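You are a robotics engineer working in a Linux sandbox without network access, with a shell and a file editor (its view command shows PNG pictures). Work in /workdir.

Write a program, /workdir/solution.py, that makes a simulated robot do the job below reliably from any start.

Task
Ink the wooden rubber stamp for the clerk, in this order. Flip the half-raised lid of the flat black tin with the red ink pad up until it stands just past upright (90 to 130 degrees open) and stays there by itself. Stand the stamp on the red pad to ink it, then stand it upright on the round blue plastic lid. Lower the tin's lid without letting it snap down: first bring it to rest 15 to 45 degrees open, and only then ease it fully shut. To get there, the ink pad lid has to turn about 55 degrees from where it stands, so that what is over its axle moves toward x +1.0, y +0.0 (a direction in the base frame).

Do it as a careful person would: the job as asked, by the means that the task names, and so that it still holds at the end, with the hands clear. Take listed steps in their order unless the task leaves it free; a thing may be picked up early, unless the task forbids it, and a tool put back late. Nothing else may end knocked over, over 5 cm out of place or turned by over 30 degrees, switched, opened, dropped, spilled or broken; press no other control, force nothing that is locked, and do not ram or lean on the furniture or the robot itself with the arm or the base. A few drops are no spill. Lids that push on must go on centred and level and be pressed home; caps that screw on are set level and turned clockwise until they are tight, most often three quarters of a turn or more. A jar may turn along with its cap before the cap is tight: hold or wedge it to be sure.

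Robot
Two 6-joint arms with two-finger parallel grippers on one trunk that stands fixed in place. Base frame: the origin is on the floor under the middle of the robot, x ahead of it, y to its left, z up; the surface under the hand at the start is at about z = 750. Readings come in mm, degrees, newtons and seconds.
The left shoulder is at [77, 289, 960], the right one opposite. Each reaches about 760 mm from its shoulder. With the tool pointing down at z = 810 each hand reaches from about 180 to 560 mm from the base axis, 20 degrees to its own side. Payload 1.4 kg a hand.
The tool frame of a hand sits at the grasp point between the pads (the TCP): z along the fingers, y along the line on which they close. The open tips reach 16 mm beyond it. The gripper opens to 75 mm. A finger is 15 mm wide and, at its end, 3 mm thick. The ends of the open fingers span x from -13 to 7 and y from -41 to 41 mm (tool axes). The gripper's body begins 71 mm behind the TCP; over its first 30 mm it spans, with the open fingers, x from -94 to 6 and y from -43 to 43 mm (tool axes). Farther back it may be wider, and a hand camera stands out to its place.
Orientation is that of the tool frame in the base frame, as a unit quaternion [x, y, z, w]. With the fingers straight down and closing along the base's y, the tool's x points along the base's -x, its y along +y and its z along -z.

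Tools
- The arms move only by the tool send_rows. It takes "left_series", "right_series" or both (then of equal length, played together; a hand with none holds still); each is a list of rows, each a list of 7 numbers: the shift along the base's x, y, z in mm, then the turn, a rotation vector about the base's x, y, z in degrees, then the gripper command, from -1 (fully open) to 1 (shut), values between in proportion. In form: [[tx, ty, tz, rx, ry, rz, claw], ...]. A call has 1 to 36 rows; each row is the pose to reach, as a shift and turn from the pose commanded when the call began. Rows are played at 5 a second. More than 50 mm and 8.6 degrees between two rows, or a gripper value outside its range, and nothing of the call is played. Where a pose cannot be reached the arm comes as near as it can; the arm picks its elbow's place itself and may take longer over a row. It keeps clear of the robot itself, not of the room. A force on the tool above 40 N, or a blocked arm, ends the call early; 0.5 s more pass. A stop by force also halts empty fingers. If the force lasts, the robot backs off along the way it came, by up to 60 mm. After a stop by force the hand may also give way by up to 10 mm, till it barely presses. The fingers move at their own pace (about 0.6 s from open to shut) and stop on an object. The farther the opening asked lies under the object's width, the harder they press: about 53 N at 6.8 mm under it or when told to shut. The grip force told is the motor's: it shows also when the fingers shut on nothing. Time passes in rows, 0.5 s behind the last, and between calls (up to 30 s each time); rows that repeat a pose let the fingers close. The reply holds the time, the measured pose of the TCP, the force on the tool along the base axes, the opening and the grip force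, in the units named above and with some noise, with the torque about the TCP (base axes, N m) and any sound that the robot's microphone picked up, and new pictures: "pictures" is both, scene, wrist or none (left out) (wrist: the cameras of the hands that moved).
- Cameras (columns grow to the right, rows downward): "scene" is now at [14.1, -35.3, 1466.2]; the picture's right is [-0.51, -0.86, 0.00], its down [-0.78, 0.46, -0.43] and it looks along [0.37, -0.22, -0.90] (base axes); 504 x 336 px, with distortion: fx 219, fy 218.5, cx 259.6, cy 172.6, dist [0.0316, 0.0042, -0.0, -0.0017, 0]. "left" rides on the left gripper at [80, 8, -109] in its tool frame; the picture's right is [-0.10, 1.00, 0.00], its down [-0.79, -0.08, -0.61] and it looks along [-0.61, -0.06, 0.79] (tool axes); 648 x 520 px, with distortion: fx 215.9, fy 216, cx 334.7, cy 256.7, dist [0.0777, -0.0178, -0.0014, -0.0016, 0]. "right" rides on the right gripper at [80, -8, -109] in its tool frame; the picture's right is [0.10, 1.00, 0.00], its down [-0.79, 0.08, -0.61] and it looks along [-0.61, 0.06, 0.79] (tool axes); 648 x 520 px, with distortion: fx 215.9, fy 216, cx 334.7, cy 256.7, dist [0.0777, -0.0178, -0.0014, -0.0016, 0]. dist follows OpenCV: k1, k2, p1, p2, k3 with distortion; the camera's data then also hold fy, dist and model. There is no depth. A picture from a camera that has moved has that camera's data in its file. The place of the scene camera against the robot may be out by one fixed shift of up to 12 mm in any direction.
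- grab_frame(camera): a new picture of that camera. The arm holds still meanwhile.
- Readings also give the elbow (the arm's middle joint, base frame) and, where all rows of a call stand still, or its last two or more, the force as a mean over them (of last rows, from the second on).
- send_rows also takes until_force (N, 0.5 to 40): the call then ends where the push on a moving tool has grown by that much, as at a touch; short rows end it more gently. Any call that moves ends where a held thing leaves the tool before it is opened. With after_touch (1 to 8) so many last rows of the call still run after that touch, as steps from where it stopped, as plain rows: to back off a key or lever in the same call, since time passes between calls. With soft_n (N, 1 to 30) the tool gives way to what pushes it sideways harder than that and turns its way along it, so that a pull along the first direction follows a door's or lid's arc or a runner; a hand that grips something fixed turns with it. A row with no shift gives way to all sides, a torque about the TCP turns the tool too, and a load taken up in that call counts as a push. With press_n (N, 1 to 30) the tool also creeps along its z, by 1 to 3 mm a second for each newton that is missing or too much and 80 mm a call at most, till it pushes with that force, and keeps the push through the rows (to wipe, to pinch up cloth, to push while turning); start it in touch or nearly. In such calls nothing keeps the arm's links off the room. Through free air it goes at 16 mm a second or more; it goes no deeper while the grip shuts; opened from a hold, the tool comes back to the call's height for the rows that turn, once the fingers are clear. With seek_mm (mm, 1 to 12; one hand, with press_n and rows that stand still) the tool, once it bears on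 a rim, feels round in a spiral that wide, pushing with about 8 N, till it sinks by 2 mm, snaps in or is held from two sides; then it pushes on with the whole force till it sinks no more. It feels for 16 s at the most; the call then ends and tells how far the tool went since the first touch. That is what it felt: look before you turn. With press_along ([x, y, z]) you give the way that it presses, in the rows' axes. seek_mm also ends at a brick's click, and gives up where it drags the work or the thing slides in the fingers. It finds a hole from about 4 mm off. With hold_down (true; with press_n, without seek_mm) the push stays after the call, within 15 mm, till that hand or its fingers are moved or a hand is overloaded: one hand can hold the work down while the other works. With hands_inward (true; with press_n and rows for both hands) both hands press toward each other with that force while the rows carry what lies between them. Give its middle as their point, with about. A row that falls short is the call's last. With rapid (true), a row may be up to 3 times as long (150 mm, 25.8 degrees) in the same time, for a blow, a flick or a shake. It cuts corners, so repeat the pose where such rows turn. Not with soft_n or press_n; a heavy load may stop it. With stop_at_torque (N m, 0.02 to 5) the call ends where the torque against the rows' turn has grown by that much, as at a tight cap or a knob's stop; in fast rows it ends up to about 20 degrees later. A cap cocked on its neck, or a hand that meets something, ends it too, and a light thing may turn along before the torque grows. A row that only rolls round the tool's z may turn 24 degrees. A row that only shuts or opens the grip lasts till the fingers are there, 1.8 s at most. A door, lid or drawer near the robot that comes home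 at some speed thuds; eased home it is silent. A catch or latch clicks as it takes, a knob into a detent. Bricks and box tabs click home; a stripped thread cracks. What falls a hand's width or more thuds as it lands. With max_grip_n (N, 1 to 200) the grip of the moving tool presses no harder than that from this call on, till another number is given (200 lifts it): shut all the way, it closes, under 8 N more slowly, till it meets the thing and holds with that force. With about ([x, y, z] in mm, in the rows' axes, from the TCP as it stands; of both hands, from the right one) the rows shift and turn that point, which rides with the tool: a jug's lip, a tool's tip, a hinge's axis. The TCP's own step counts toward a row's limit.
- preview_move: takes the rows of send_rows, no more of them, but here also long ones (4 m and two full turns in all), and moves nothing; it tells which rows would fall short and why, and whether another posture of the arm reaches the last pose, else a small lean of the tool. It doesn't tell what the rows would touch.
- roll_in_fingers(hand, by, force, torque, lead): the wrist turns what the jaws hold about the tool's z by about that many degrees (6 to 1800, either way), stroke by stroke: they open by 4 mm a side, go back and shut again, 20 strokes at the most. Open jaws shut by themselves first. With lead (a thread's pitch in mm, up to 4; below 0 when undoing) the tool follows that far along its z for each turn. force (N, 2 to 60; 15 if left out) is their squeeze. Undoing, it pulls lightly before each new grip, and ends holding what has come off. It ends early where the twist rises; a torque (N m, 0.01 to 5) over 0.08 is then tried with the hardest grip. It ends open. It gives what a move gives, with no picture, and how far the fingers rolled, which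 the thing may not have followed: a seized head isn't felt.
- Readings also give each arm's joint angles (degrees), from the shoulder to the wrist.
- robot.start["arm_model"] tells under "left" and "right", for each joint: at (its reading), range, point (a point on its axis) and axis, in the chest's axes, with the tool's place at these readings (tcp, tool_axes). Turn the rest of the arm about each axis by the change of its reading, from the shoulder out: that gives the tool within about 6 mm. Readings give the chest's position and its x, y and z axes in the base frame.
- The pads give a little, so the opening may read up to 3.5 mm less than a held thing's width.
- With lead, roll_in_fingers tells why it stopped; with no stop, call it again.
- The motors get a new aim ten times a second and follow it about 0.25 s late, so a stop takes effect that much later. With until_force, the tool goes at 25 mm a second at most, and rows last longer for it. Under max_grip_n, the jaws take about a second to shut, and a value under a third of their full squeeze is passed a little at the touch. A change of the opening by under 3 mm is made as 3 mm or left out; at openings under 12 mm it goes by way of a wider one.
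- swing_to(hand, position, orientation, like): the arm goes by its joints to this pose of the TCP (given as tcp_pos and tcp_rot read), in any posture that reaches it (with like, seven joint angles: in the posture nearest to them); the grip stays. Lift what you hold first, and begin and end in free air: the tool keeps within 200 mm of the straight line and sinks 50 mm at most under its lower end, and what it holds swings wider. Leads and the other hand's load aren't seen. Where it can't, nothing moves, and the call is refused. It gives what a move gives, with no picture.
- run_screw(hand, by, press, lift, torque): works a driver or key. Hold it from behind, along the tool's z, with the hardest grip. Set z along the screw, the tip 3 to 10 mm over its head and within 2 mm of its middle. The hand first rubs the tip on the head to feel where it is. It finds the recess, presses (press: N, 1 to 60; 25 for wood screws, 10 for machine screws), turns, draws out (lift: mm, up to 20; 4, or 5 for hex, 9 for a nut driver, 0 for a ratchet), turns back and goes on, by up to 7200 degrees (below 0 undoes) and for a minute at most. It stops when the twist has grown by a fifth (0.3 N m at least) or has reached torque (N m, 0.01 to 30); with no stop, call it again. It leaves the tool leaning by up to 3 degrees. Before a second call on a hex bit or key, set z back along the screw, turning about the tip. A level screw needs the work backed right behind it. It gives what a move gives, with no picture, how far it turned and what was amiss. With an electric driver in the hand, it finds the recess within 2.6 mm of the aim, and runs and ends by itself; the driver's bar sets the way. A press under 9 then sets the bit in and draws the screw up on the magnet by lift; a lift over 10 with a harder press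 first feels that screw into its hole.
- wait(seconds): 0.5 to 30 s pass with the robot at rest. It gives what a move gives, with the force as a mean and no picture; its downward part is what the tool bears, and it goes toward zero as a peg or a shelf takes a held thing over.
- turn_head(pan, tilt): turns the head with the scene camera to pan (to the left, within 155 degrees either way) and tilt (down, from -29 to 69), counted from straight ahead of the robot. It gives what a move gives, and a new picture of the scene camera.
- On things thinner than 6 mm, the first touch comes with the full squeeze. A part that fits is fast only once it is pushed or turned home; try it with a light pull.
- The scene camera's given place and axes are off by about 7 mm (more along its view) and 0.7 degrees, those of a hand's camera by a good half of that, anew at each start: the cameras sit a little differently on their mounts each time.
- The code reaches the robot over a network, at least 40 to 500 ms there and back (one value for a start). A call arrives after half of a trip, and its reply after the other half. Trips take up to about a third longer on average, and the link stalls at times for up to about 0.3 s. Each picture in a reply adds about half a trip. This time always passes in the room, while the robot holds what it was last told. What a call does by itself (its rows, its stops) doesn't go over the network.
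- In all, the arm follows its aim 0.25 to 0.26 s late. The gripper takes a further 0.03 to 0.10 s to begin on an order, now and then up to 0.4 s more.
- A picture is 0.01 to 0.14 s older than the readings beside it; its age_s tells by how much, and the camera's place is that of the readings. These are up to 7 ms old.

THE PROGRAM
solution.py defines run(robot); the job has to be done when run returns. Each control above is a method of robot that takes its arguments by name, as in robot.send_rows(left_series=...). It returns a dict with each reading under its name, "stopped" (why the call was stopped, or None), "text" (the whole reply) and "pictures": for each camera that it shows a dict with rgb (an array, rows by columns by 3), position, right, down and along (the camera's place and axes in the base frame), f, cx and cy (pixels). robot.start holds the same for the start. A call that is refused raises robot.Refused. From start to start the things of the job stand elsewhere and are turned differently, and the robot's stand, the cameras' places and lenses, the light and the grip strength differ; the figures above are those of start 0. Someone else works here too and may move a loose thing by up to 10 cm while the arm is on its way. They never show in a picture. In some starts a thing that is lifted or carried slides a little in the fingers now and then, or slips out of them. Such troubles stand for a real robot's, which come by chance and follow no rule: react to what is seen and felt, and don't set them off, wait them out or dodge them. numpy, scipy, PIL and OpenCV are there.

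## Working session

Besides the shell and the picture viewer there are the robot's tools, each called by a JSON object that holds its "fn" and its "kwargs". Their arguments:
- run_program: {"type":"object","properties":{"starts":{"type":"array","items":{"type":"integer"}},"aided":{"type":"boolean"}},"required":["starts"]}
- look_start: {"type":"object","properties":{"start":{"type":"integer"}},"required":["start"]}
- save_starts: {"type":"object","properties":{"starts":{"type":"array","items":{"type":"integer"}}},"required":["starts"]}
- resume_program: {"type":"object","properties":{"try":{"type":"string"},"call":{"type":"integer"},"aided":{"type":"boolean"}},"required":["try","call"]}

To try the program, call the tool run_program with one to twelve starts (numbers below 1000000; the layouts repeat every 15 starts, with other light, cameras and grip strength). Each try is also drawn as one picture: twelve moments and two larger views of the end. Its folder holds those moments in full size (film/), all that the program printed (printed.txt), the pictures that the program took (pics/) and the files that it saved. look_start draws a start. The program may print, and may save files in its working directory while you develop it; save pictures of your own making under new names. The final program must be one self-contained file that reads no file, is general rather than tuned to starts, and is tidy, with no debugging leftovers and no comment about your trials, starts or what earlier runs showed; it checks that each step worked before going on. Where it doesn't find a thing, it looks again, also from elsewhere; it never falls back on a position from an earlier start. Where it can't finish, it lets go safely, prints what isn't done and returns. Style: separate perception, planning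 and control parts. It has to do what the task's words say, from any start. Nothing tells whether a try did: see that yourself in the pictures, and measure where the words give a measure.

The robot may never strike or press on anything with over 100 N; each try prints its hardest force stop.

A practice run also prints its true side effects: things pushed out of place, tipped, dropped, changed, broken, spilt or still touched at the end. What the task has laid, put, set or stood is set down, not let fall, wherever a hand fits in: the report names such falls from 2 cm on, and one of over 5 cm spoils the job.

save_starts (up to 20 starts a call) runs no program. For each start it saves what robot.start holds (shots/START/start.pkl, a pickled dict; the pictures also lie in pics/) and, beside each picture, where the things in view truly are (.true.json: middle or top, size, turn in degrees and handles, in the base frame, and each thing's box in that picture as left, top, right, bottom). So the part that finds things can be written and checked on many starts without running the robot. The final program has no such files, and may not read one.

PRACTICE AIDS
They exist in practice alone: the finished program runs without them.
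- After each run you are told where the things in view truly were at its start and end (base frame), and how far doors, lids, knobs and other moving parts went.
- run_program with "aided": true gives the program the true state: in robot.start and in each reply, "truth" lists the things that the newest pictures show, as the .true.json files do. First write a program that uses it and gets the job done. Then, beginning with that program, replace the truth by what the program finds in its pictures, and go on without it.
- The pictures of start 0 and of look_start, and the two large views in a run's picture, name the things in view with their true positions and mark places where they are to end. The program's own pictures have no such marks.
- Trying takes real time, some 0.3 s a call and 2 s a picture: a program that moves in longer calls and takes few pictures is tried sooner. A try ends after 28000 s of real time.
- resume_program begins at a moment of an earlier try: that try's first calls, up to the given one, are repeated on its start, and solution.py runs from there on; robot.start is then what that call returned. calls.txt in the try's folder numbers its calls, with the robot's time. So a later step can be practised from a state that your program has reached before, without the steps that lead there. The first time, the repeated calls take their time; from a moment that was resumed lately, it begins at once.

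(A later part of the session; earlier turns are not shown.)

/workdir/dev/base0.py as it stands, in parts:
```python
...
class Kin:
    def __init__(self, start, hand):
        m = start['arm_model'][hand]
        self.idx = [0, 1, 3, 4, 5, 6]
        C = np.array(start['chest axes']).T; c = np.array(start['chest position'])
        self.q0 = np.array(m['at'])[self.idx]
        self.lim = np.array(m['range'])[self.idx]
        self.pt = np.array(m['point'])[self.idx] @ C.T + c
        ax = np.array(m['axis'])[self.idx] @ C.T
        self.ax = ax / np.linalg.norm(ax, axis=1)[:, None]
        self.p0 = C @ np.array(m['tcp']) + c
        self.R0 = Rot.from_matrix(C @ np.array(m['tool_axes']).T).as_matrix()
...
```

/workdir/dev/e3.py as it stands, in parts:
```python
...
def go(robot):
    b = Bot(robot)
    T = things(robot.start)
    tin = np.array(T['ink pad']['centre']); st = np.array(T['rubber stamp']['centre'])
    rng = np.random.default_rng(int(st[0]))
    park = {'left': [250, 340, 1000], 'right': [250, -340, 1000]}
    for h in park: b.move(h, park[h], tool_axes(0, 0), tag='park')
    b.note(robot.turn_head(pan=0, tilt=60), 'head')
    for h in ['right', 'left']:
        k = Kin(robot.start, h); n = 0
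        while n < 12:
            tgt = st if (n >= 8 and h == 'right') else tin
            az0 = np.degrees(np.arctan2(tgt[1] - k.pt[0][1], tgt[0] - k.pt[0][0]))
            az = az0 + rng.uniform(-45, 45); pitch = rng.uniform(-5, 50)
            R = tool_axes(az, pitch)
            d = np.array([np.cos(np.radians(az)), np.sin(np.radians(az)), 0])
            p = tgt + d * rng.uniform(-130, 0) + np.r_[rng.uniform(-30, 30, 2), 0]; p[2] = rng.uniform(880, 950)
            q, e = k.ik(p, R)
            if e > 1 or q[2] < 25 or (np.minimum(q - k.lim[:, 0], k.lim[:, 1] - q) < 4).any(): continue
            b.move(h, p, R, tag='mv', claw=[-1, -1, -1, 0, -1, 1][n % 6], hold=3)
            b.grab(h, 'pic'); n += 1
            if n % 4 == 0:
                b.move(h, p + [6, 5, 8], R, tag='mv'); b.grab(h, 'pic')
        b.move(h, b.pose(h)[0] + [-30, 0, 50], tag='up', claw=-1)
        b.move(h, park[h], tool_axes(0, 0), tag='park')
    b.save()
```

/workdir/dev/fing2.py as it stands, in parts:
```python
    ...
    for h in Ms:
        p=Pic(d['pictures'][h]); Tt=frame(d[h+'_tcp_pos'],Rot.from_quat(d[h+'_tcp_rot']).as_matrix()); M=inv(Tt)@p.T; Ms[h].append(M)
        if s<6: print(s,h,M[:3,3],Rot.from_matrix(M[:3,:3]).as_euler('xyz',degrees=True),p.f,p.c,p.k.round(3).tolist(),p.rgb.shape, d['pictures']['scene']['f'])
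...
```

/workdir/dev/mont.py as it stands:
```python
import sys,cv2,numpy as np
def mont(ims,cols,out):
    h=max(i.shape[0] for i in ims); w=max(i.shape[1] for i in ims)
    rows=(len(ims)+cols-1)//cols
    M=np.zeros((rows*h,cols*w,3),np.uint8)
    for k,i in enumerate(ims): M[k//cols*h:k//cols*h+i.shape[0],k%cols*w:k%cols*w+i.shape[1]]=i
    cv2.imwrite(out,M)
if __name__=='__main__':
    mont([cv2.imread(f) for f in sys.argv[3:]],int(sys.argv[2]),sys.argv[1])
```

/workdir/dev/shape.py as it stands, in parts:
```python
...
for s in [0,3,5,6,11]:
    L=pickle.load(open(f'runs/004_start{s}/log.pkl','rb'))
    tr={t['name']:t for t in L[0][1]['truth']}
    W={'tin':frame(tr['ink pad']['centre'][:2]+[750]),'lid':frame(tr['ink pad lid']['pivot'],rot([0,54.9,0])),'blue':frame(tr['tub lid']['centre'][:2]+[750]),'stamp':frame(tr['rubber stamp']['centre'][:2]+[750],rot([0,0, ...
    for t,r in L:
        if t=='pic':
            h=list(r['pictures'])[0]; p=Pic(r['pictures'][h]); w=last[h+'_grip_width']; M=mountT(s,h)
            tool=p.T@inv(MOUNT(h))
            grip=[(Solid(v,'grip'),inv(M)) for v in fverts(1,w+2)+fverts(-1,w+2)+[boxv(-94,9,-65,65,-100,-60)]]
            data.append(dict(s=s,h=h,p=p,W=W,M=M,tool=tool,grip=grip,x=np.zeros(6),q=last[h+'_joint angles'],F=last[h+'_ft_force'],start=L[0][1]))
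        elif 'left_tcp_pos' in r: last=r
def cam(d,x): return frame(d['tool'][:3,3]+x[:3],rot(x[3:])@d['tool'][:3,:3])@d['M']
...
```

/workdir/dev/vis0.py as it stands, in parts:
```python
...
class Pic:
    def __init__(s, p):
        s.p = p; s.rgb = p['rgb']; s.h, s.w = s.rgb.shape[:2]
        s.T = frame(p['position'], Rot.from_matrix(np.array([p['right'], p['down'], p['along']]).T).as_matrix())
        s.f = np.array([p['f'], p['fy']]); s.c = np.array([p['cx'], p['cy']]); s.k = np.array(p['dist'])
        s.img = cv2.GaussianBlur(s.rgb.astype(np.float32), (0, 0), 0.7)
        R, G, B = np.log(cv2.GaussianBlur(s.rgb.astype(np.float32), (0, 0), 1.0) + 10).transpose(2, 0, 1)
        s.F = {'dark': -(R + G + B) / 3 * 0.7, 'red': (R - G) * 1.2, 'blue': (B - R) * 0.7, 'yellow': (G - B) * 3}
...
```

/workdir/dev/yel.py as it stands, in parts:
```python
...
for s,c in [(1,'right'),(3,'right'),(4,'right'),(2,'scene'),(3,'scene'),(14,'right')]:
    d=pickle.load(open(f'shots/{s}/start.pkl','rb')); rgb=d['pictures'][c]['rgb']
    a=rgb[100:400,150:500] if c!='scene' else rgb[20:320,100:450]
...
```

View /workdir/view/m.png

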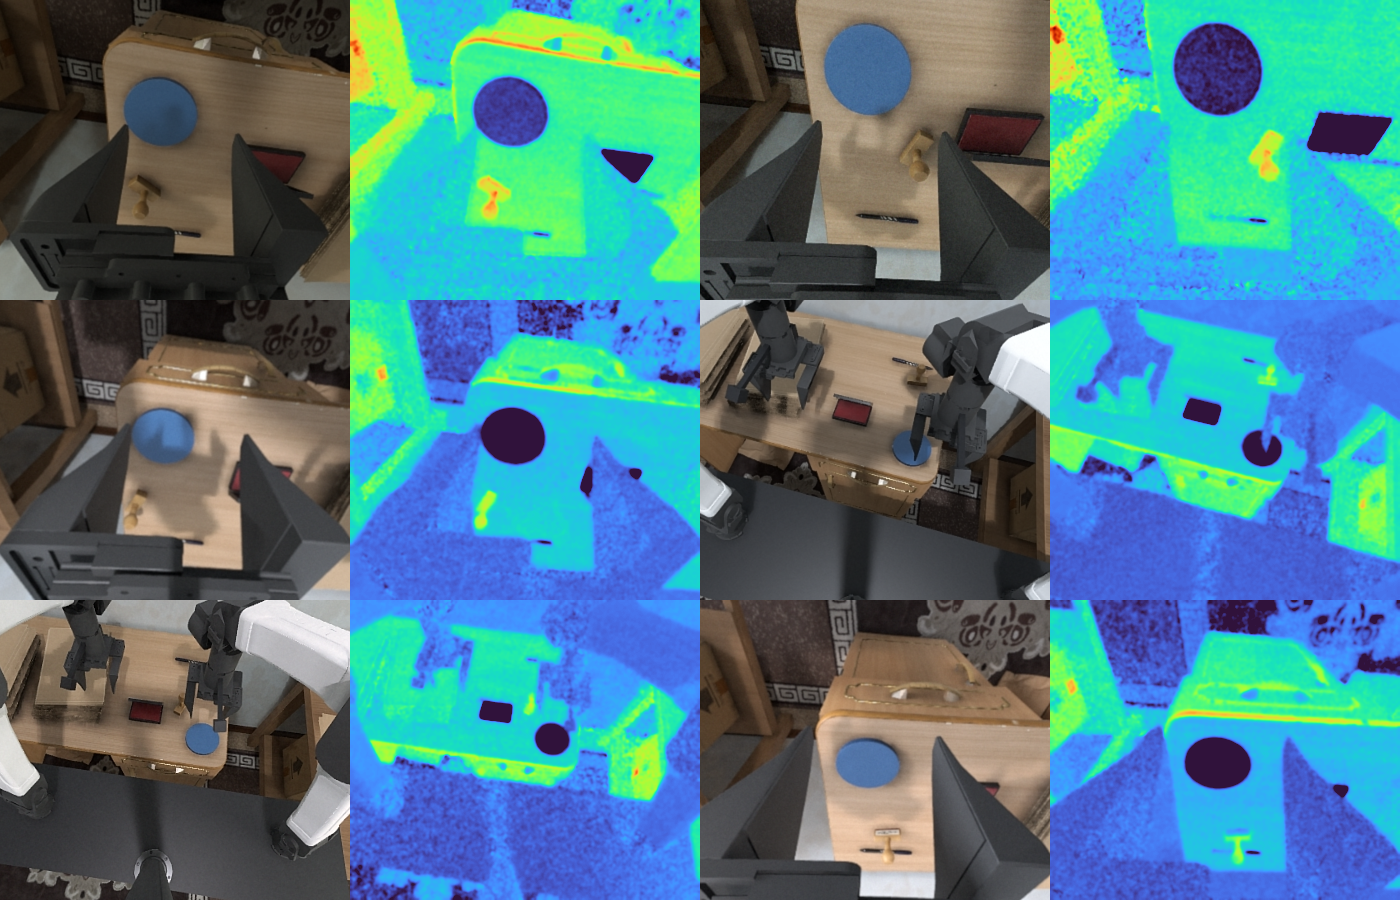

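```bash
cd /workdir; mkdir -p src; cat > src/a_head.py <<'E'
"""Ink a rubber stamp: open the tin, stand the stamp on the pad, then on the blue lid, shut the tin.

Units are mm and degrees, poses are 4 x 4 matrices. The parts:
  geometry    poses, the arms' kinematics, the shapes of the things and of the hand
  perception  fits the shapes' outlines to the hand cameras' pictures; one Gaussian estimate
              holds the things' poses and the errors of the arms' readings
  planning    picks hands, grasps, pushes and paths that are in reach and clear
  control     moves an arm to where its hand truly has to be
  job         the steps of the task, each checked before the next
"""
import copy
from collections import namedtuple

import cv2
import numpy as np
from scipy.spatial import ConvexHull
from scipy.spatial.transform import Rotation

HANDS = ('left', 'right')


class Trouble(Exception):
    """A step could not be done the way it was tried."""


# ======================================================================================
# Geometry
# ======================================================================================

X_AXIS, Y_AXIS, UP = np.eye(3)
inv = np.linalg.inv


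def length(v):
    return np.linalg.norm(v, axis=-1)


def unit(v):
    return v / (length(v)[..., None] + 1e-12)


def dot(a, b):
    return (a * b).sum(-1)


def wrap(angle, period=360.0):
    return (angle + period / 2) % period - period / 2


def turn(vector):
    """Rotation matrices of rotation vectors."""
    v = np.radians(np.asarray(vector, float))
    if v.ndim == 1:
        return cv2.Rodrigues(v)[0]
    return Rotation.from_rotvec(v.reshape(-1, 3)).as_matrix().reshape(v.shape + (3,))


def turn_about(axis, angle):
    return turn(axis * np.asarray(angle, float)[..., None])


def turn_vector(matrix):
    return np.degrees(Rotation.from_matrix(matrix).as_rotvec())


def angle_about(axis, a, b):
    """The turn about the axis that takes a's side to b's."""
    return np.degrees(np.arctan2(dot(axis, np.cross(a, b)), dot(a, b) - dot(a, axis) * dot(b, axis)))


def heading(v):
    return np.degrees(np.arctan2(v[..., 1], v[..., 0]))


def apply(matrix, v):
    return (matrix @ v[..., None])[..., 0]


def pose(place=(0, 0, 0), axes=np.eye(3)):
    place = np.asarray(place, float)
    out = np.zeros(np.broadcast_shapes(place.shape[:-1], axes.shape[:-2]) + (4, 4))
    out[..., :3, :3], out[..., :3, 3], out[..., 3, 3] = axes, place, 1
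    return out


def place_of(frame):
    return frame[..., :3, 3]


def axes_of(frame):
    return frame[..., :3, :3]


def put(frame, points):
    """Points given in a frame, in the frame's parent."""
    return np.asarray(points, float) @ np.swapaxes(axes_of(frame), -1, -2) + frame[..., None, :3, 3]


def shifted(frame, by):
    return pose(place_of(frame) + by, axes_of(frame))


def nudged(frame, by):
    """The frame shifted by the first three numbers and turned on the spot by the last three."""
    return pose(place_of(frame) + by[..., :3], turn(by[..., 3:]) @ axes_of(frame))


def difference(to, start):
    """The nudge that takes one frame to the other."""
    spin = turn_vector(axes_of(to) @ np.swapaxes(axes_of(start), -1, -2))
    return np.concatenate([place_of(to) - place_of(start), spin], -1)


def line(start, end, steps=8):
    return nudged(start, np.linspace(0, 1, steps + 1)[:, None] * difference(end, start))


def grid(*values):
    return [v.ravel() for v in np.meshgrid(*[np.asarray(v, float) for v in values], indexing='ij')]


def tool_axes(bearing, lean):
    """Fingers down and closing level, then leant forward and swung round to a bearing."""
    return turn_about(UP, bearing) @ turn_about(-Y_AXIS, lean) @ np.diag([-1.0, 1.0, -1.0])


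class Kinematics:
    """An arm with an upright first axis, three parallel axes and two that cross in the wrist."""

    def __init__(self, start, hand):
        model = start['arm_model'][hand]
        joints = [i for i, axis in enumerate(model['axis']) if any(axis)]
        chest = pose(start['chest position'], np.array(start['chest axes']).T)
        self.home = np.array(model['at'])[joints]
        self.limits = np.array(model['range'])[joints]
        self.points = put(chest, np.array(model['point'])[joints])
        self.axes = unit(np.array(model['axis'])[joints] @ axes_of(chest).T)
        self.tool = chest @ pose(model['tcp'], turn(turn_vector(np.array(model['tool_axes']).T)))
        self.wrist = self.points[5] + self.axes[5] * dot(self.points[4] - self.points[5], self.axes[5])
        self.home_jacobian = self._jacobian(self.home)

    def forward(self, angles):
        """The tool's pose, and a point and the direction of each joint's axis."""
        moved, points, axes = pose(np.zeros(angles.shape[:-1] + (3,))), [], []
        for i, (point, axis) in enumerate(zip(self.points, self.axes)):
            points.append(apply(axes_of(moved), point) + place_of(moved))
            axes.append(apply(axes_of(moved), axis))
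            spin = turn_about(axis, angles[..., i] - self.home[i])
            moved = moved @ pose(point - apply(spin, point), spin)
        return moved @ self.tool, np.stack(points, -2), np.stack(axes, -2)

    def inverse(self, tool):
        """Joint angles, elbow up. Out of reach, the elbow comes out straight."""
        base, shoulder, elbow, cuff = self.points[:4]
        upright, across, _, _, tilt, roll = self.axes
        spin = axes_of(tool) @ axes_of(self.tool).T
        wrist = place_of(tool) + apply(spin, self.wrist - place_of(self.tool))
        first = angle_about(upright, self.wrist - base, wrist - base)
        back = turn_about(upright, -first)
        wrist, spin = apply(back, wrist - base) + base, back @ spin
        pointing = apply(spin, roll)
        pitch = angle_about(across, np.cross(across, roll), np.cross(across, pointing))
        span = wrist + apply(turn_about(across, pitch), cuff - self.wrist) - shoulder
        upper, fore = elbow - shoulder, cuff - elbow
        cosine = (dot(span, span) - dot(upper, upper) - dot(fore, fore)) / (2 * length(upper) * length(fore))
        bend = angle_about(across, upper, fore)
        third = np.sign(bend) * np.degrees(np.arccos(np.clip(cosine, -1, 1))) - bend
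        second = angle_about(across, upper + apply(turn_about(across, third), fore), span)
        spin = turn_about(across, -pitch) @ spin
        fifth = angle_about(tilt, roll, apply(spin, roll))
        sixth = angle_about(roll, tilt, apply(turn_about(tilt, -fifth) @ spin, tilt))
        return wrap(self.home + np.stack([first, second, third, pitch - second - third, fifth, sixth], -1))

    def room(self, angles):
        """Degrees left to the nearest joint limit; a nearly straight elbow counts as a limit."""
        left = np.minimum(angles - self.limits[:, 0], self.limits[:, 1] - angles)
        return np.minimum(left.min(-1), (angles[..., 2] - 14) / 2)

    def _jacobian(self, angles):
        tool, points, axes = self.forward(angles)
        shifts = np.radians(np.cross(axes, place_of(tool)[..., None, :] - points))
        return np.swapaxes(np.concatenate([shifts, axes], -1), -1, -2)

    def error_basis(self, tool):
        """How the tool is nudged by offsets of the six joints and by a misplaced base."""
        joints = self._jacobian(self.inverse(tool))
        joints[..., :3, :] -= self.home_jacobian[:3]
        base = np.zeros(joints.shape) + np.eye(6)
        lever = place_of(tool) - place_of(self.tool)
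        base[..., :3, 3:] = np.radians(np.cross(lever[..., None, :], np.eye(3)))
        return np.concatenate([joints, base], -1)


class Solid:
    """A convex part of a thing, of one material."""

    def __init__(self, corners, material):
        self.corners, self.material = np.asarray(corners, float), material
        self.middle = self.corners.mean(0)
        self.radius = length(self.corners - self.middle).max()
        hull = ConvexHull(self.corners)
        self.planes = hull.equations
        self.edges = np.array([(*np.delete(hull.simplices[face], k), face, other)
                               for face in range(len(self.planes))
                               for k, other in enumerate(hull.neighbors[face])
                               if face < other and dot(self.planes[face, :3], self.planes[other, :3]) < 0.99999])

    def rim(self, eye):
        """Both ends of each edge on the outline seen from the eye."""
        facing = self.planes[:, :3] @ eye + self.planes[:, 3] > 0
        edges = self.edges[facing[self.edges[:, 2]] != facing[self.edges[:, 3]]]
        return self.corners[edges[:, 0]], self.corners[edges[:, 1]]

    def depth(self, eye, rays):
        """How far each unit ray from the eye goes before it meets the solid."""
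        out = np.full(len(rays), np.inf)
        towards = self.middle - eye
        near = dot(towards, towards) - (rays @ towards) ** 2 < self.radius ** 2
        if near.any():
            slope = rays[near] @ self.planes[:, :3].T + 1e-12
            far = -(self.planes[:, :3] @ eye + self.planes[:, 3]) / slope
            enter, leave = np.where(slope < 0, far, 0).max(1), np.where(slope > 0, far, np.inf).min(1)
            out[near] = np.where(enter < leave, enter, np.inf)
        return out


def block(material, xs, ys, zs):
    return Solid(np.stack(grid(xs, ys, zs), -1), material)


def lathe(material, profile, sides=20):
    ring = apply(turn_about(UP, np.arange(sides) * 360 / sides), X_AXIS)
    return Solid(np.vstack([radius * ring + height * UP for radius, height in profile]), material)


# The tin's frame lies under its middle, x towards the hinge. The lid's frame is on the hinge.
HINGE = np.array([37.0, 0.0, 12.0])
LID_LENGTH, LID_INSIDE, LID_OUTSIDE = 72.7, 0.4, 8.6
PAD_HEIGHT, BLUE_HEIGHT, BLUE_RADIUS = 14.5, 10.6, 55.8
# The stamp's frame is in the middle of its knob, x along the block, z up the handle.
KNOB_HEIGHT, KNOB_RADIUS = 63.0, 15.0
FULL_OPENING = 75.0
# Cuts through a finger from its tip on: x, z and thickness at the front, then at the back.
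FINGER_CUTS = [((7.0, 14.3, 2.4), (-4.2, 16.0, 2.0)), ((8.5, -13.2, 5.9), (-17.4, 1.0, 4.0)),
               ((8.9, -50.4, 20.9), (-43.1, -40.3, 18.0)), ((9.0, -68.0, 27.0), (-66.0, -68.0, 27.0))]


def finger_cut(index, side):
    return [(x, side * y, z) for x, z, thick in FINGER_CUTS[index] for y in (0, thick)]


def finger(side):
    return [Solid(finger_cut(i, side) + finger_cut(i + 1, side), material)
            for i, material in enumerate(('finger', 'finger', 'hand'))]


SHAPES = {
    'tin': [block('tin', (-35.4, 35.4), (-54.2, 54.2), (0, 12)), block('pad', (-31, 31), (-50, 50), (12, 14.8))],
    'lid': [block('tin', (-LID_LENGTH, -0.8), (-54.7, 54.7), (LID_INSIDE, LID_OUTSIDE))],
    'blue': [lathe('blue', [(BLUE_RADIUS, 0), (BLUE_RADIUS, BLUE_HEIGHT)], 48)],
    'stamp': [block('rubber', (-30, 30), (-11.5, 11.5), (-63, -61)),
              block('wood', (-31.5, 31.5), (-12.6, 12.6), (-61, -43.6)),
              block('label', (-28, 28), (-13.0, -12.5), (-58.5, -46.5)),
              lathe('wood', [(8, -43.6), (6, -30)]), lathe('wood', [(6, -30), (7.5, -16)]),
              lathe('wood', [(7.5, -16), (14, -4), (15.2, 3), (11, 11.5), (1, 14.5)])],
    'finger+': finger(1),
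    'finger-': finger(-1),
    'palm': [block('hand', (-94, 10), (-68, 68), (-100, -60))],
}
BODIES = {'fingers': ('finger+', 'finger-'), 'tin': ('tin', 'lid'), 'blue': ('blue',), 'stamp': ('stamp',)}


def lid_pose(tin, angle):
    return tin @ pose(HINGE, turn_about(Y_AXIS, angle))


E
cat > src/b_perception.py <<'E'
# ======================================================================================
# Perception
# ======================================================================================

# Which colour cue drops across the outline of a material, by what lies beside it.
EDGE_CUES = {('tin', None): 'dark', ('finger', None): 'dark', ('rubber', None): 'dark',
             ('pad', None): 'red', ('pad', 'tin'): 'red', ('blue', None): 'blue',
             ('wood', None): 'yellow', ('wood', 'tin'): 'yellow', ('wood', 'pad'): 'yellow',
             ('wood', 'blue'): 'yellow', ('label', 'wood'): 'pale'}

Outline = namedtuple('Outline', 'body points pixels normals cues')
Fit = namedtuple('Fit', 'belief share count surprise')


def sample(image, pixels):
    pixels = pixels.astype(np.float32)
    return cv2.remap(image, pixels[..., 0], pixels[..., 1], cv2.INTER_LINEAR, borderMode=cv2.BORDER_REPLICATE)


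class Picture:
    """A hand camera's picture with its lens and its colour cues."""

    def __init__(self, data, hand, opening):
        self.hand, self.opening = hand, opening
        axes = np.array([data['right'], data['down'], data['along']]).T
        self.read_camera = pose(data['position'], turn(turn_vector(axes)))
        self.focal = np.array([data['f'], data.get('fy', data['f'])])
        self.centre = np.array([data['cx'], data['cy']])
        self.distortion = np.array(data.get('dist', np.zeros(5)), float)
        rgb = np.asarray(data['rgb'], np.float32)
        self.size = np.array(rgb.shape[1::-1])
        self.colour = cv2.GaussianBlur(rgb, (0, 0), 0.7)
        red, green, blue = cv2.split(np.log(cv2.GaussianBlur(rgb, (0, 0), 1.0) + 10))
        yellow = 3.0 * (green - blue) - 1.5 * (red - green)
        self.cues = {'dark': -0.23 * (red + green + blue), 'red': 1.2 * (red - green),
                     'blue': 0.7 * (blue - red), 'yellow': yellow, 'pale': blue - red}
        self.soft_cues = {name: cv2.GaussianBlur(cue, (0, 0), 1.3) for name, cue in self.cues.items()}

    def project(self, points):
        x, y = (points[:, :2] / np.maximum(points[:, 2:], 1e-3)).T
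        k1, k2, p1, p2, k3 = self.distortion
        r2 = np.minimum(x * x + y * y, 4.0)
        gain = 1 + r2 * (k1 + r2 * (k2 + r2 * k3))
        return np.stack([x * gain + 2 * p1 * x * y + p2 * (r2 + 2 * x * x),
                         y * gain + 2 * p2 * x * y + p1 * (r2 + 2 * y * y)], -1) * self.focal + self.centre

    def rays(self, pixels):
        flat = ((pixels - self.centre) / self.focal).reshape(-1, 1, 2)
        flat = cv2.undistortPoints(flat, np.eye(3), self.distortion).reshape(-1, 2)
        return unit(np.c_[flat, np.ones(len(flat))])

    def blobs(self, name):
        """Compact patches that stand out in a cue, as (contrast, pixels), clearest first."""
        cue, found = self.soft_cues[name], []
        for level in np.arange(np.percentile(cue, 40), cue.max(), 0.08):
            count, labels, boxes, _ = cv2.connectedComponentsWithStats((cue > level).astype(np.uint8))
            for label in range(1, count):
                left, top, width, height, area = boxes[label]
                if area < 60 or area > cue.size / 4 or area < 0.2 * width * height:
                    continue
                window = np.s_[max(top - 7, 0):top + height + 7, max(left - 7, 0):left + width + 7]
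                patch = (labels[window] == label).astype(np.uint8)
                ring = cv2.dilate(patch, np.ones((13, 13))) > cv2.dilate(patch, np.ones((5, 5)))
                contrast = np.median(cue[window][patch > 0]) - np.percentile(cue[window][ring], 75)
                if contrast > 0.12:
                    corner = (window[1].start, window[0].start)
                    found.append((contrast, np.argwhere(patch)[:, ::-1] + np.array(corner, float)))
        return sorted(found, key=lambda blob: -blob[0])

    def trace(self, frames, bodies, gap=2.5):
        """Points along the visible outlines of some bodies; frames has all bodies in camera axes."""
        eyes = {body: place_of(inv(frame)) for body, frame in frames.items()}
        parts = [(body, solid) for body in frames for solid in SHAPES[body]]
        owner, own, points, outward = [], [], [], []
        for index, (body, solid) in enumerate(parts):
            if body not in bodies:
                continue
            starts, ends = solid.rim(eyes[body])
            a, b = put(frames[body], starts), put(frames[body], ends)
            counts = np.minimum(length(self.project(a) - self.project(b)), 400) / gap
            counts = np.where((a[:, 2] > 15) & (b[:, 2] > 15), counts, 0)
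            passed = np.r_[0, np.cumsum(counts)]
            marks = np.arange(0.5, passed[-1])
            edge = np.searchsorted(passed, marks) - 1
            local = starts[edge] + ((marks - passed[edge]) / counts[edge])[:, None] * (ends - starts)[edge]
            seen = put(frames[body], local)
            side = unit(np.cross((b - a)[edge], seen))
            side *= np.sign(dot(seen - put(frames[body], [solid.middle]), side))[:, None]
            owner.append(np.full(len(local), index))
            own.append(local)
            points.append(seen)
            outward.append(side)
        owner, own, points, outward = map(np.concatenate, (owner, own, points, outward))
        along = np.cross(outward, unit(points))
        outward *= length(points)[:, None] / self.focal[0]
        rays = unit(np.concatenate([points + pixels * outward for pixels in (-0.4, 2.2, -2.5)]))
        depths = np.array([solid.depth(eyes[body], rays @ axes_of(frames[body])) for body, solid in parts])
        on, beside, within = np.where(np.isfinite(depths.min(0)), depths.argmin(0), -1).reshape(3, -1)
        material = [solid.material for _, solid in parts] + [None]
        cues = np.array(['' if material[i] == 'label' and material[o] != 'label'
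                         else EDGE_CUES.get((material[o], material[b]), '')
                         for o, b, i in zip(owner, beside, within)], dtype='U8')
        pixels = self.project(points)
        normals = unit(self.project(points + along) - pixels)[:, ::-1] * (1, -1)
        normals *= np.sign(dot(self.project(points + outward) - pixels, normals))[:, None]
        keep = (on == owner) & (cues != '') & ((pixels > 6) & (pixels < self.size - 7)).all(1)
        body = np.array([bodies.index(parts[i][0]) for i in owner[keep]], int)
        return Outline(body, own[keep], pixels[keep], normals[keep], cues[keep])

    def best_shift(self, outline, reach):
        """The shift of the whole outline that suits the cues best, and how well it does."""
        steps = np.arange(-(reach // 2), reach // 2 + 1) * 2.0
        shifts = np.stack(grid(steps, steps), -1)
        score = np.zeros(len(shifts))
        for name in set(outline.cues):
            chosen = outline.cues == name
            at, out = outline.pixels[chosen, None] + shifts, 2.5 * outline.normals[chosen, None]
            drop = sample(self.soft_cues[name], at - out) - sample(self.soft_cues[name], at + out)
            score += (np.clip(drop, -0.15, 0.35) - 0.1).sum(0)
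        return shifts[score.argmax()], score.max()

    def edges(self, outline, shift, reach):
        """Per outline point: how far out along its normal the edge lies, and whether it is clear."""
        steps = np.arange(-reach - 3, reach + 3.1, 0.5)
        across = outline.normals[:, None, ::-1] * (1, -1)
        probes = outline.pixels[:, None] + shift + steps[:, None] * outline.normals[:, None]
        profile = np.zeros(probes.shape[:2])
        for name in set(outline.cues):
            chosen = outline.cues == name
            profile[chosen] = np.mean([sample(self.cues[name], (probes + k * across)[chosen]) for k in (-1, 0, 1)], 0)
        drop, steps, rows = profile[:, :-6] - profile[:, 6:], steps[3:-3], np.arange(len(probes))
        merit = np.minimum(drop, 0.25 + 0.3 * drop) * (1 - 0.4 * (steps / (reach + 1.5)) ** 2)
        rough = merit[:, 3:-3].argmax(1) + 3
        # The cue tells which edge is meant; the full colour, which is sharper, tells where it lies.
        colour = np.mean([sample(self.colour, probes + k * across) for k in (-1, 0, 1)], 0)
        change = colour[rows, rough] - colour[rows, rough + 6]
        slope = dot(colour[:, :-2] - colour[:, 2:], change[:, None])[:, 2:-2]
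        peak = np.where(np.abs(np.arange(len(steps)) - rough[:, None]) <= 2, slope, -np.inf).argmax(1)
        before, top, after = (slope[rows, peak + k] for k in (-1, 0, 1))
        fine = np.clip(0.5 * (before - after) / np.minimum(before - 2 * top + after, -1e-6), -1, 1)
        return steps[peak] + 0.5 * fine + outline.normals @ shift, drop[rows, rough] > 0.12


class Belief:
    """The estimate of the things' poses and of the errors of the arms and their cameras."""

    PLAY = np.array([1.0, 1.0, 1.0, 0.25, 0.25, 0.25])
    STANDING = np.array([1.0, 1.0, 0.4, 0.2, 0.2, 1.0])

    def __init__(self, table):
        spreads = {'table': [10], 'tin': [1] * 4, 'blue': [1] * 2, 'stamp': [1] * 6}
        for hand in HANDS:
            spreads[hand, 'arm'] = [2.2] * 6 + [6] * 3 + [0.7] * 3
            spreads[hand, 'play'] = self.PLAY
            spreads[hand, 'mount'] = [3, 3, 6, 0.3, 0.3, 0.3]
        ends = np.cumsum([len(spread) for spread in spreads.values()])
        self.slots = {name: np.arange(end - len(spreads[name]), end) for name, end in zip(spreads, ends)}
        self.values = np.zeros(ends[-1])
        self.values[self.slots['table']] = table
        self.covariance = np.diag(np.concatenate(list(spreads.values())) ** 2.0)
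        self.known = set()
        self.stamp_guess, self.holder = pose(), None

    def __getitem__(self, name):
        return self.values[self.slots[name]]

    def copy(self):
        other = copy.copy(self)
        other.values, other.covariance, other.known = self.values.copy(), self.covariance.copy(), set(self.known)
        return other

    def spread(self, name):
        return np.sqrt(np.diag(self.covariance)[self.slots[name]])

    def fade(self, name, keep, fresh):
        """Scales a part of the estimate and adds fresh doubt to it."""
        slot = self.slots[name]
        self.values[slot] *= keep
        self.covariance[slot] *= keep
        self.covariance[:, slot] *= keep
        self.covariance[slot, slot] += np.square(fresh)

    def reset(self, name, values, spread):
        self.fade(name, 0.0, spread)
        self.values[self.slots[name]] = values
        self.known.add(name)

    def set_stamp(self, frame, spread, holder=None):
        """The frame is in the holding tool's axes, or else in the base frame."""
        self.stamp_guess, self.holder = frame if holder else shifted(frame, -self.table * UP), holder
        self.reset('stamp', 0.0, spread)

    def expect_lid(self, angle):
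        """After a push: the lid should stand near this angle, and the tin may have slid."""
        self.values[self.slots['tin'][3]] = angle
        self.fade('tin', 1.0, [3, 2, 2, 9])

    @property
    def table(self):
        return self['table'][0]

    @property
    def lid_angle(self):
        return self['tin'][3]

    @property
    def tin(self):
        x, y, yaw, _ = self['tin']
        return pose((x, y, self.table), turn(yaw * UP))

    @property
    def blue(self):
        return pose((*self['blue'], self.table))

    @property
    def stamp(self):
        """In the holding tool's axes while it is held."""
        frame = nudged(self.stamp_guess, self['stamp'])
        return frame if self.holder else shifted(frame, self.table * UP)

    def error(self, hand, basis):
        return basis @ self[hand, 'arm'] + self[hand, 'play']


class Eyes:
    """Keeps the belief up to date with pictures of the hand cameras."""

    MATCH, FEWEST, MOST_SURPRISE = 0.62, 25, 30.0

    def __init__(self, start, kinematics, read_tools, table):
        self.kinematics = kinematics
        self.belief = Belief(table)
        self.mounts = {hand: inv(read_tools[hand]) @ Picture(start['pictures'][hand], hand, 0).read_camera
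                       for hand in HANDS}
        self.posture = {hand: kinematics[hand].home for hand in HANDS}

    def true_tool(self, hand, read):
        return nudged(read, self.belief.error(hand, self.kinematics[hand].error_basis(read)))

    def read_tool(self, hand, true):
        """What the arm has to read for its tool to be truly at this pose."""
        read = true
        for _ in range(2):
            read = nudged(true, -self.belief.error(hand, self.kinematics[hand].error_basis(read)))
        return read

    def see(self, picture, wanted=()):
        """Takes in a picture and tells which things it confirms. Wanted things are searched for
        all over it when they aren't where they were believed to be."""
        hand = picture.hand
        self.picture, self.read = picture, picture.read_camera @ inv(self.mounts[hand])
        self.basis = self.kinematics[hand].error_basis(self.read)
        posture = self.kinematics[hand].inverse(self.read)
        keep = 0.97 * np.exp(-length(posture - self.posture[hand]) / 40)
        self.posture[hand] = posture
        self.belief.fade((hand, 'play'), keep, Belief.PLAY * np.sqrt(1 - keep ** 2))
        if self.belief.spread((hand, 'mount'))[2] > 0.8:
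            self._take(self._fit(self.belief, 'fingers', 12))
        seen = set()
        for thing in ('tin', 'blue', 'stamp'):
            if thing in self.belief.known and self._take(self._track(thing)):
                seen.add(thing)
        for thing in ('tin', 'blue', 'stamp'):
            if thing in wanted and thing not in seen and self._take(self._search(thing)):
                seen.add(thing)
        return seen

    def _good(self, fit):
        return fit and fit.share >= self.MATCH and fit.count >= self.FEWEST and fit.surprise <= self.MOST_SURPRISE

    def _take(self, fit):
        if self._good(fit):
            self.belief = fit.belief
        return self._good(fit)

    def _camera(self, belief):
        """The camera's pose in the tool's frame, and the tool's in the base frame."""
        hand = self.picture.hand
        return self.mounts[hand] @ nudged(pose(), belief[hand, 'mount']), nudged(self.read, belief.error(hand, self.basis))

    def _frames(self, belief):
        """The poses of all known bodies in camera axes."""
        mount, tool = self._camera(belief)
        from_tool, half = inv(mount), self.picture.opening / 2 * Y_AXIS
        from_base = from_tool @ inv(tool)
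        frames = {'palm': from_tool, 'finger+': from_tool @ pose(half), 'finger-': from_tool @ pose(-half)}
        if 'tin' in belief.known:
            frames['tin'] = from_base @ belief.tin
            frames['lid'] = lid_pose(frames['tin'], belief.lid_angle)
        if 'blue' in belief.known:
            frames['blue'] = from_base @ belief.blue
        if 'stamp' in belief.known and belief.holder in (None, self.picture.hand):
            frames['stamp'] = (from_tool if belief.holder else from_base) @ belief.stamp
        return frames

    def _outline(self, belief, thing):
        frames = self._frames(belief)
        if BODIES[thing][0] not in frames:
            return None
        outline = self.picture.trace(frames, BODIES[thing])
        return outline if len(outline.pixels) >= 12 else None

    def _slopes(self, belief, thing, outline):
        """How far each outline point moves along its normal with each number of the estimate."""
        hand = self.picture.hand
        names = [(hand, 'mount')]
        if thing != 'fingers':
            names += [thing, 'table', (hand, 'arm'), (hand, 'play')]
        trial, slopes = belief.copy(), np.zeros((len(outline.pixels), len(belief.values)))
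        for index in np.concatenate([belief.slots[name] for name in names]):
            trial.values[index] += 0.01
            frames = self._frames(trial)
            frames = np.array([frames[body] for body in BODIES[thing]])[outline.body]
            pixels = self.picture.project(apply(axes_of(frames), outline.points) + place_of(frames))
            slopes[:, index] = dot(pixels - outline.pixels, outline.normals) / 0.01
            trial.values[index] = belief.values[index]
        return slopes

    def _fit(self, prior, thing, reach, start=None):
        """Moves the estimate until the thing's outline lies on the picture's edges."""
        belief = (start or prior).copy()
        outline = self._outline(belief, thing)
        if outline is None:
            return None
        shift, _ = self.picture.best_shift(outline, reach)
        stiffness = inv(prior.covariance)
        for band in (6, 5, 4, 3, 2, 2):
            offsets, clear = self.picture.edges(outline, shift, band)
            slopes, step = self._slopes(belief, thing, outline), np.zeros(len(belief.values))
            misses, scale = offsets - outline.normals @ shift, band / 3
            for _ in range(3):
                weights = clear / (1 + (misses / scale) ** 2) / (2.2 * scale) ** 2
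                total = stiffness + slopes.T @ (weights[:, None] * slopes)
                step = np.linalg.solve(total, slopes.T @ (weights * offsets) + stiffness @ (prior.values - belief.values))
                misses = offsets - slopes @ step
            belief.values += step
            outline, shift = self._outline(belief, thing), np.zeros(2)
            if outline is None:
                return None
        covariance = inv(total)
        belief.covariance = (covariance + covariance.T) / 2
        offsets, clear = self.picture.edges(outline, shift, 3)
        matched, change = clear & (np.abs(offsets) < 1.6), belief.values - prior.values
        return Fit(belief, matched.mean(), matched.sum(), change @ stiffness @ change)

    def _ranked(self, beliefs, thing, reach):
        """The beliefs that show the thing, those first whose outline suits the picture best."""
        outlines = [(belief, self._outline(belief, thing)) for belief in beliefs]
        scored = [(self.picture.best_shift(outline, reach)[1], belief) for belief, outline in outlines if outline]
        return [belief for _, belief in sorted(scored, key=lambda pair: -pair[0])]

    def _track(self, thing):
        """Looks for a thing about where it is believed to be."""
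        prior = self.belief.copy()
        prior.fade(thing, 1.0, 0.1)
        outline = self._outline(prior, thing)
        if outline is None:
            return None
        slopes = self._slopes(prior, thing, outline)
        doubt = np.sqrt(np.percentile(dot(slopes @ prior.covariance, slopes), 75))
        reach = int(np.clip(3 * doubt + 4, 6, 44))
        starts = [prior]
        if thing == 'tin' and prior.spread('tin')[3] > 3:
            starts = [self._varied(prior, 'tin', (0, 0, 0, angle - prior.lid_angle))
                      for angle in np.unique(np.clip(prior.lid_angle + np.arange(-24, 25, 4), 0, 180))]
        elif thing == 'stamp':
            starts.append(self._reversed_stamp(prior))
        best = self._ranked(starts, thing, reach)[0]
        return self._fit(best if thing == 'stamp' else prior, thing, reach, best)

    @staticmethod
    def _varied(belief, name, by):
        other = belief.copy()
        other.values[other.slots[name]] += by
        return other

    @staticmethod
    def _reversed_stamp(belief):
        """The same belief with the stamp's label on its other side."""
        other = belief.copy()
        other.stamp_guess = belief.stamp_guess @ pose(axes=turn(180 * UP))
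        return other

    def _search(self, thing):
        """Looks for a thing all over the picture."""
        guesses = {'tin': self._tin_guesses, 'blue': self._blue_guesses, 'stamp': self._stamp_guesses}[thing]()
        fits = [self._fit(guess, thing, 16) for guess in self._ranked(guesses, thing, 16)[:4]]
        fits = [fit for fit in fits if self._good(fit) and fit.share > 0.7 and fit.count > 45]
        return max(fits, key=lambda fit: fit.count * (fit.share - 0.55), default=None)

    def _patches(self, cue, height, smallest, largest, most):
        """Blobs of a cue as points on a level over the table, if their area there is plausible."""
        mount, tool = self._camera(self.belief)
        camera, patches = tool @ mount, []
        for _, pixels in self.picture.blobs(cue):
            rays = self.picture.rays(pixels) @ axes_of(camera).T
            if rays[:, 2].max() > -0.1:
                continue
            far = (self.belief.table + height - place_of(camera)[2]) / rays[:, 2]
            points = (place_of(camera) + far[:, None] * rays)[:, :2]
            area = np.sum(far ** 2 * (rays @ axes_of(camera)[:, 2]) ** 3) / self.picture.focal.prod()
            middle = points.mean(0)
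            if (smallest < area < largest and middle[0] > 150 and length(middle) < 850
                    and all(length(middle - other.mean(0)) > 18 for other in patches)):
                patches.append(points)
        return patches[:most]

    def _tin_guesses(self):
        known, guesses = 'tin' in self.belief.known, []
        places = [(*self.belief['tin'][:2] + (dx, dy), self.belief['tin'][2])
                  for dx, dy in zip(*grid(*[range(-90, 91, 30)] * 2))] if known and self.belief.lid_angle < 40 else []
        for points in self._patches('red', PAD_HEIGHT, 300, 8000, 3):
            middle, (a, b), angle = cv2.minAreaRect(points.astype(np.float32))
            places += [(*middle, wrap(angle + (90 if a > b else 0), 180)), (*middle, 0.0)]
        for place in places:
            for angle in [self.belief.lid_angle] if known else [40, 55, 70]:
                guesses.append(self.belief.copy())
                guesses[-1].reset('tin', (*place, angle), (40, 40, 15, 12))
        return guesses

    def _blue_guesses(self):
        guesses = []
        for points in self._patches('blue', BLUE_HEIGHT, 800, 13000, 3):
            middle, radius = cv2.minEnclosingCircle(points.astype(np.float32))
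            for place in (middle, points.mean(0)):
                guesses.append(self.belief.copy())
                guesses[-1].reset('blue', place, 40)
        return guesses

    def _stamp_guesses(self):
        if self.belief.holder:
            return []
        guesses = []
        for points in self._patches('yellow', 35, 350, 3500, 5):
            middle = points.mean(0)
            for yaw in range(0, 360, 30):
                frame = pose((*middle, self.belief.table + KNOB_HEIGHT), turn(yaw * UP))
                guesses.append(self.belief.copy())
                guesses[-1].set_stamp(frame, (40, 40, 1.0, 0.3, 0.3, 25))
        return guesses


E
cat > dev/lib.py <<'E'
import sys,pickle,time,glob,numpy as np,cv2
np.set_printoptions(precision=1,suppress=True,linewidth=170)
for f in sorted(glob.glob('/workdir/src/*.py')): exec(compile(open(f).read(),f,'exec'))
sys.path.insert(0,'/workdir/dev')
from mont import mont
def rtool(r,h): return pose(r[h+'_tcp_pos'],Rotation.from_quat(r[h+'_tcp_rot']).as_matrix())
def truth(r): return {t['name']:t for t in r.get('truth') or []}
def overlay(eyes,rgb,z=2,things=('tin','blue','stamp')):
    im=cv2.resize((255*(rgb[:,:,::-1]/255.)**0.75).astype(np.uint8),None,fx=z,fy=z,interpolation=cv2.INTER_CUBIC)
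    for th in things:
        o=eyes._outline(eyes.belief,th)
        if o is None: continue
        off,cl=eyes.picture.edges(o,np.zeros(2),3); g=cl&(np.abs(off)<1.6)
        for p,k in zip(o.pixels,g): cv2.circle(im,tuple(((p+0.5)*z*16-8).astype(int)),14,(0,255,0) if k else (0,0,255),-1,cv2.LINE_AA,4)
    return im
E
cat > dev/t1.py <<'E'
exec(open('/workdir/dev/lib.py').read())
for s in [int(a) for a in sys.argv[1:]]:
    L=pickle.load(open(f'runs/004_start{s}/log.pkl','rb')); st=L[0][1]; tr=truth(st)
    K={h:Kinematics(st,h) for h in HANDS}
    eyes=Eyes(st,K,{h:rtool(st,h) for h in HANDS},750)
    log=[]; f0=eyes._take
    def tk(fit):
        log.append('-' if fit is None else f'{fit.share:.2f}/{fit.count}/{fit.surprise:.0f}'); return f0(fit)
    eyes._take=tk
    pics=[(h,st['pictures'][h],75,st) for h in ('right','left')]
    for t,r in L:
        if t=='pic': h=list(r['pictures'])[0]; pics.append((h,r['pictures'][h],last[h+'_grip_width'],last))
        elif 'left_tcp_pos' in r: last=r
    for i,(h,p,w,r) in enumerate(pics):
        t0=time.time(); log.clear(); q=K[h].inverse(rtool(r,h)); qe=np.abs(q-np.array(r[h+'_joint angles'])[[0,1,3,4,5,6]]).max()
        seen=eyes.see(Picture(p,h,w),{'tin','blue','stamp'}-eyes.belief.known); b=eyes.belief
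        tin=np.array(tr['ink pad']['centre'][:2]); rel=lambda P:(put(inv(b.tin),[P])[0,:2])
        if i<4 or i%5==0 or len(seen)<2: print(i,h,f'{time.time()-t0:.1f}s qe {qe:.1f}',sorted(seen),log,'tin',b['tin']-[*tin,0,54.9],round(b.table,1),'blue',rel(place_of(b.blue))-(tr['tub lid']['centre'][:2]-tin),'stamp',rel(place_of(b.stamp))-(tr['rubber stamp']['centre'][:2]-tin),np.round(wrap(heading(axes_of(b.stamp)[:,0])-b['tin'][2]-tr['rubber stamp']['yaw']),1))
    print(b['left','arm'],b['right','arm'],b['left','mount'],b['right','mount'])
E
python3 dev/t1.py 0 5
```

```text
0 right 0.8s qe 0.1 ['blue', 'tin'] ['0.88/144/2', '1.00/165/2', '1.00/90/0', '-'] tin [-10.2   5.8   3.   -0.1] 748.6 blue [-0.6  0.9] stamp [-566.2  183.9] 80.0
1 left 0.5s qe 0.1 ['blue', 'stamp', 'tin'] ['0.97/169/1', '0.99/153/5', '0.97/99/1', '0.94/49/1'] tin [-0.7 -3.3 -0.2 -0.1] 749.2 blue [-0.3  0.2] stamp [ 0.6 -1.9] 0.2
2 right 0.1s qe 0.1 ['stamp', 'tin'] ['0.95/195/4', '-', '0.94/149/1'] tin [-0.6 -3.4 -0.8  0.1] 748.9 blue [ 0.1 -0.2] stamp [ 0.7 -0.8] -0.4
3 right 0.1s qe 0.2 ['tin'] ['0.88/187/1', '-', '-'] tin [-0.2 -3.2 -0.8  0.1] 748.8 blue [ 0.4 -0.4] stamp [ 1.1 -0.7] -0.4
4 right 0.1s qe 0.2 ['tin'] ['0.73/182/3', '-', '-'] tin [-0.1 -2.7 -0.8  0. ] 749.2 blue [ 0.5 -0.4] stamp [ 1.2 -0.3] -0.3
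5 right 0.2s qe 0.1 ['blue', 'stamp', 'tin'] ['1.00/211/0', '0.97/167/1', '0.96/66/0'] tin [ 0.2 -2.6 -0.7 -0.1] 749.1 blue [-0.2 -0.3] stamp [ 0.7 -0.4] -0.4
10 right 0.1s qe 0.2 ['tin'] ['0.81/163/0', '-', '-'] tin [ 0.  -1.9 -0.5  0. ] 748.9 blue [-0.2 -0.2] stamp [ 0.5 -0.3] -0.2
11 right 0.1s qe 0.2 ['tin'] ['0.77/156/13', '-', '-'] tin [-0.  -1.8 -0.5  0. ] 748.9 blue [-0.2 -0.3] stamp [ 0.6 -0.4] -0.2
13 right 0.1s qe 0.1 ['stamp'] ['-', '-', '0.98/99/2'] tin [ 0.  -2.  -0.5  0. ] 749.1 blue [-0.  -0.3] stamp [ 0.7 -0.5] 180.0
15 right 0.2s qe 0.1 ['blue', 'stamp', 'tin'] ['0.83/248/0', '1.00/78/0', '0.91/67/0'] tin [-0.1 -2.  -0.5  0.1] 749.2 blue [ 0.3 -0.1] stamp [ 0.9 -0.2] -0.1
20 left 0.2s qe 0.1 ['blue', 'stamp', 'tin'] ['1.00/225/2', '0.95/148/1', '0.94/64/0'] tin [-0.2 -0.9 -0.  -0.1] 749.3 blue [-0.1 -0.4] stamp [ 0.4 -0.6] -0.2
25 left 0.1s qe 0.1 ['blue', 'tin'] ['0.99/197/1', '0.98/112/0', '-'] tin [ 0.1 -0.8  0.1 -0.1] 749.3 blue [-0.7 -0.3] stamp [-0.2 -1. ] -0.4
30 left 0.2s qe 0.1 ['blue', 'stamp', 'tin'] ['0.90/348/1', '0.93/77/0', '0.83/48/0'] tin [ 0.  -0.6  0.1 -0.2] 749.4 blue [-0.8 -0.6] stamp [-0.5 -1.5] -0.5
[-0.7 -0.8  2.2  0.5 -2.3  4.6  0.9  4.7  0.2 -0.2  0.2  0.1] [-0.4  1.5 -0.1  1.7 -1.9  2.5 -1.  -4.4  0.1 -0.3 -1.  -0. ] [-0.2 -3.1 -2.6 -0.2 -0.1 -0.1] [-1.8 -1.2 -7.6  0.  -0.  -0.1]
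0 right 0.6s qe 0.1 ['blue'] ['0.66/123/1', '-', '0.97/65/1', '-'] tin [-520.  -150.     0.   -54.9] 750.4 blue [512.4 161. ] stamp [-91.  67.] -110.0
1 left 0.6s qe 0.0 ['blue', 'tin'] ['0.88/146/3', '0.99/79/3', '1.00/101/0', '-'] tin [ 0.8 -3.  -2.5 -6.3] 747.1 blue [-1.2 -1.2] stamp [-605.  -102.3] -107.5
2 right 0.3s qe 0.1 ['stamp', 'tin'] ['0.70/135/3', '-', '0.83/114/2'] tin [ 0.1 -0.9 -2.3 -6.1] 747.3 blue [-0.5 -2. ] stamp [-0.7  0.3] 0.2
3 right 0.2s qe 0.2 ['blue', 'stamp', 'tin'] ['0.86/198/1', '1.00/62/2', '0.91/105/0'] tin [-0.3 -0.5 -2.  -6.8] 749.2 blue [0.  0.4] stamp [-0.3  0.3] 0.2
5 right 0.1s qe 0.1 ['stamp', 'tin'] ['0.76/218/7', '-', '0.82/132/2'] tin [ 0.3 -0.4 -2.2 -6.8] 749.5 blue [ 0.2 -0.1] stamp [0.6 0.5] -0.0
6 right 0.1s qe 0.2 [] ['0.76/210/34', '-', '0.74/126/31'] tin [ 0.3 -0.4 -2.2 -6.8] 749.5 blue [ 0.2 -0.1] stamp [0.6 0.5] -0.0
10 right 0.2s qe 0.1 ['blue', 'stamp', 'tin'] ['0.95/333/2', '1.00/32/1', '0.87/79/1'] tin [ 1.   0.9 -1.9 -6.8] 749.5 blue [-0.3 -0.2] stamp [0.6 0.1] -0.2
15 right 0.1s qe 0.1 ['stamp', 'tin'] ['0.77/225/3', '-', '0.96/132/0'] tin [ 1.8  0.5 -2.1 -6.8] 749.4 blue [ 0.  -0.4] stamp [1.  0.4] -0.1
20 left 0.2s qe 0.1 ['blue', 'stamp', 'tin'] ['0.73/209/1', '0.92/79/0', '0.99/72/1'] tin [ 0.5  1.2 -1.7 -6.7] 749.5 blue [-0.1 -0.1] stamp [0.9 0.2] -0.1
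25 left 0.2s qe 0.1 ['blue', 'stamp', 'tin'] ['0.93/191/1', '0.93/105/0', '0.94/80/0'] tin [ 0.2  1.9 -1.4 -6.7] 749.3 blue [-0.6 -0.2] stamp [ 0.5 -0.3] -0.2
30 left 0.2s qe 0.1 ['blue', 'stamp'] ['0.58/164/4', '0.96/87/2', '0.89/79/1'] tin [-0.   2.  -1.3 -6.7] 749.5 blue [-0.6 -0. ] stamp [ 0.4 -0.3] -0.1
[ 0.5 -0.   0.9 -0.1 -2.4  3.9  0.3  5.9  0.8  0.2 -0.4 -0.1] [-0.7  2.  -0.7  4.   2.3 -1.4  0.3 -5.3 -0.6 -0.5 -0.5 -0.1] [ 1.8  1.4 -3.8 -0.4  0.2  0.3] [ 0.5 -0.9  3.4  0.1  0.5  0.1]
```

```bash
cd /workdir; cat > dev/t2.py <<'E'
exec(open('/workdir/dev/lib.py').read())
st=pickle.load(open(f'shots/5/start.pkl','rb'))
K={h:Kinematics(st,h) for h in HANDS}
eyes=Eyes(st,K,{h:rtool(st,h) for h in HANDS},750); ims=[]
for h in ('right','left'):
    eyes.see(Picture(st['pictures'][h],h,75),{'tin','blue','stamp'}-eyes.belief.known)
    ims.append(overlay(eyes,st['pictures'][h]['rgb'],4,('tin','blue','stamp','fingers'))[750:1350,800:1800])
mont(ims,2,'view/m.png')
E
python3 dev/t2.py
```

```text
(no output)
```

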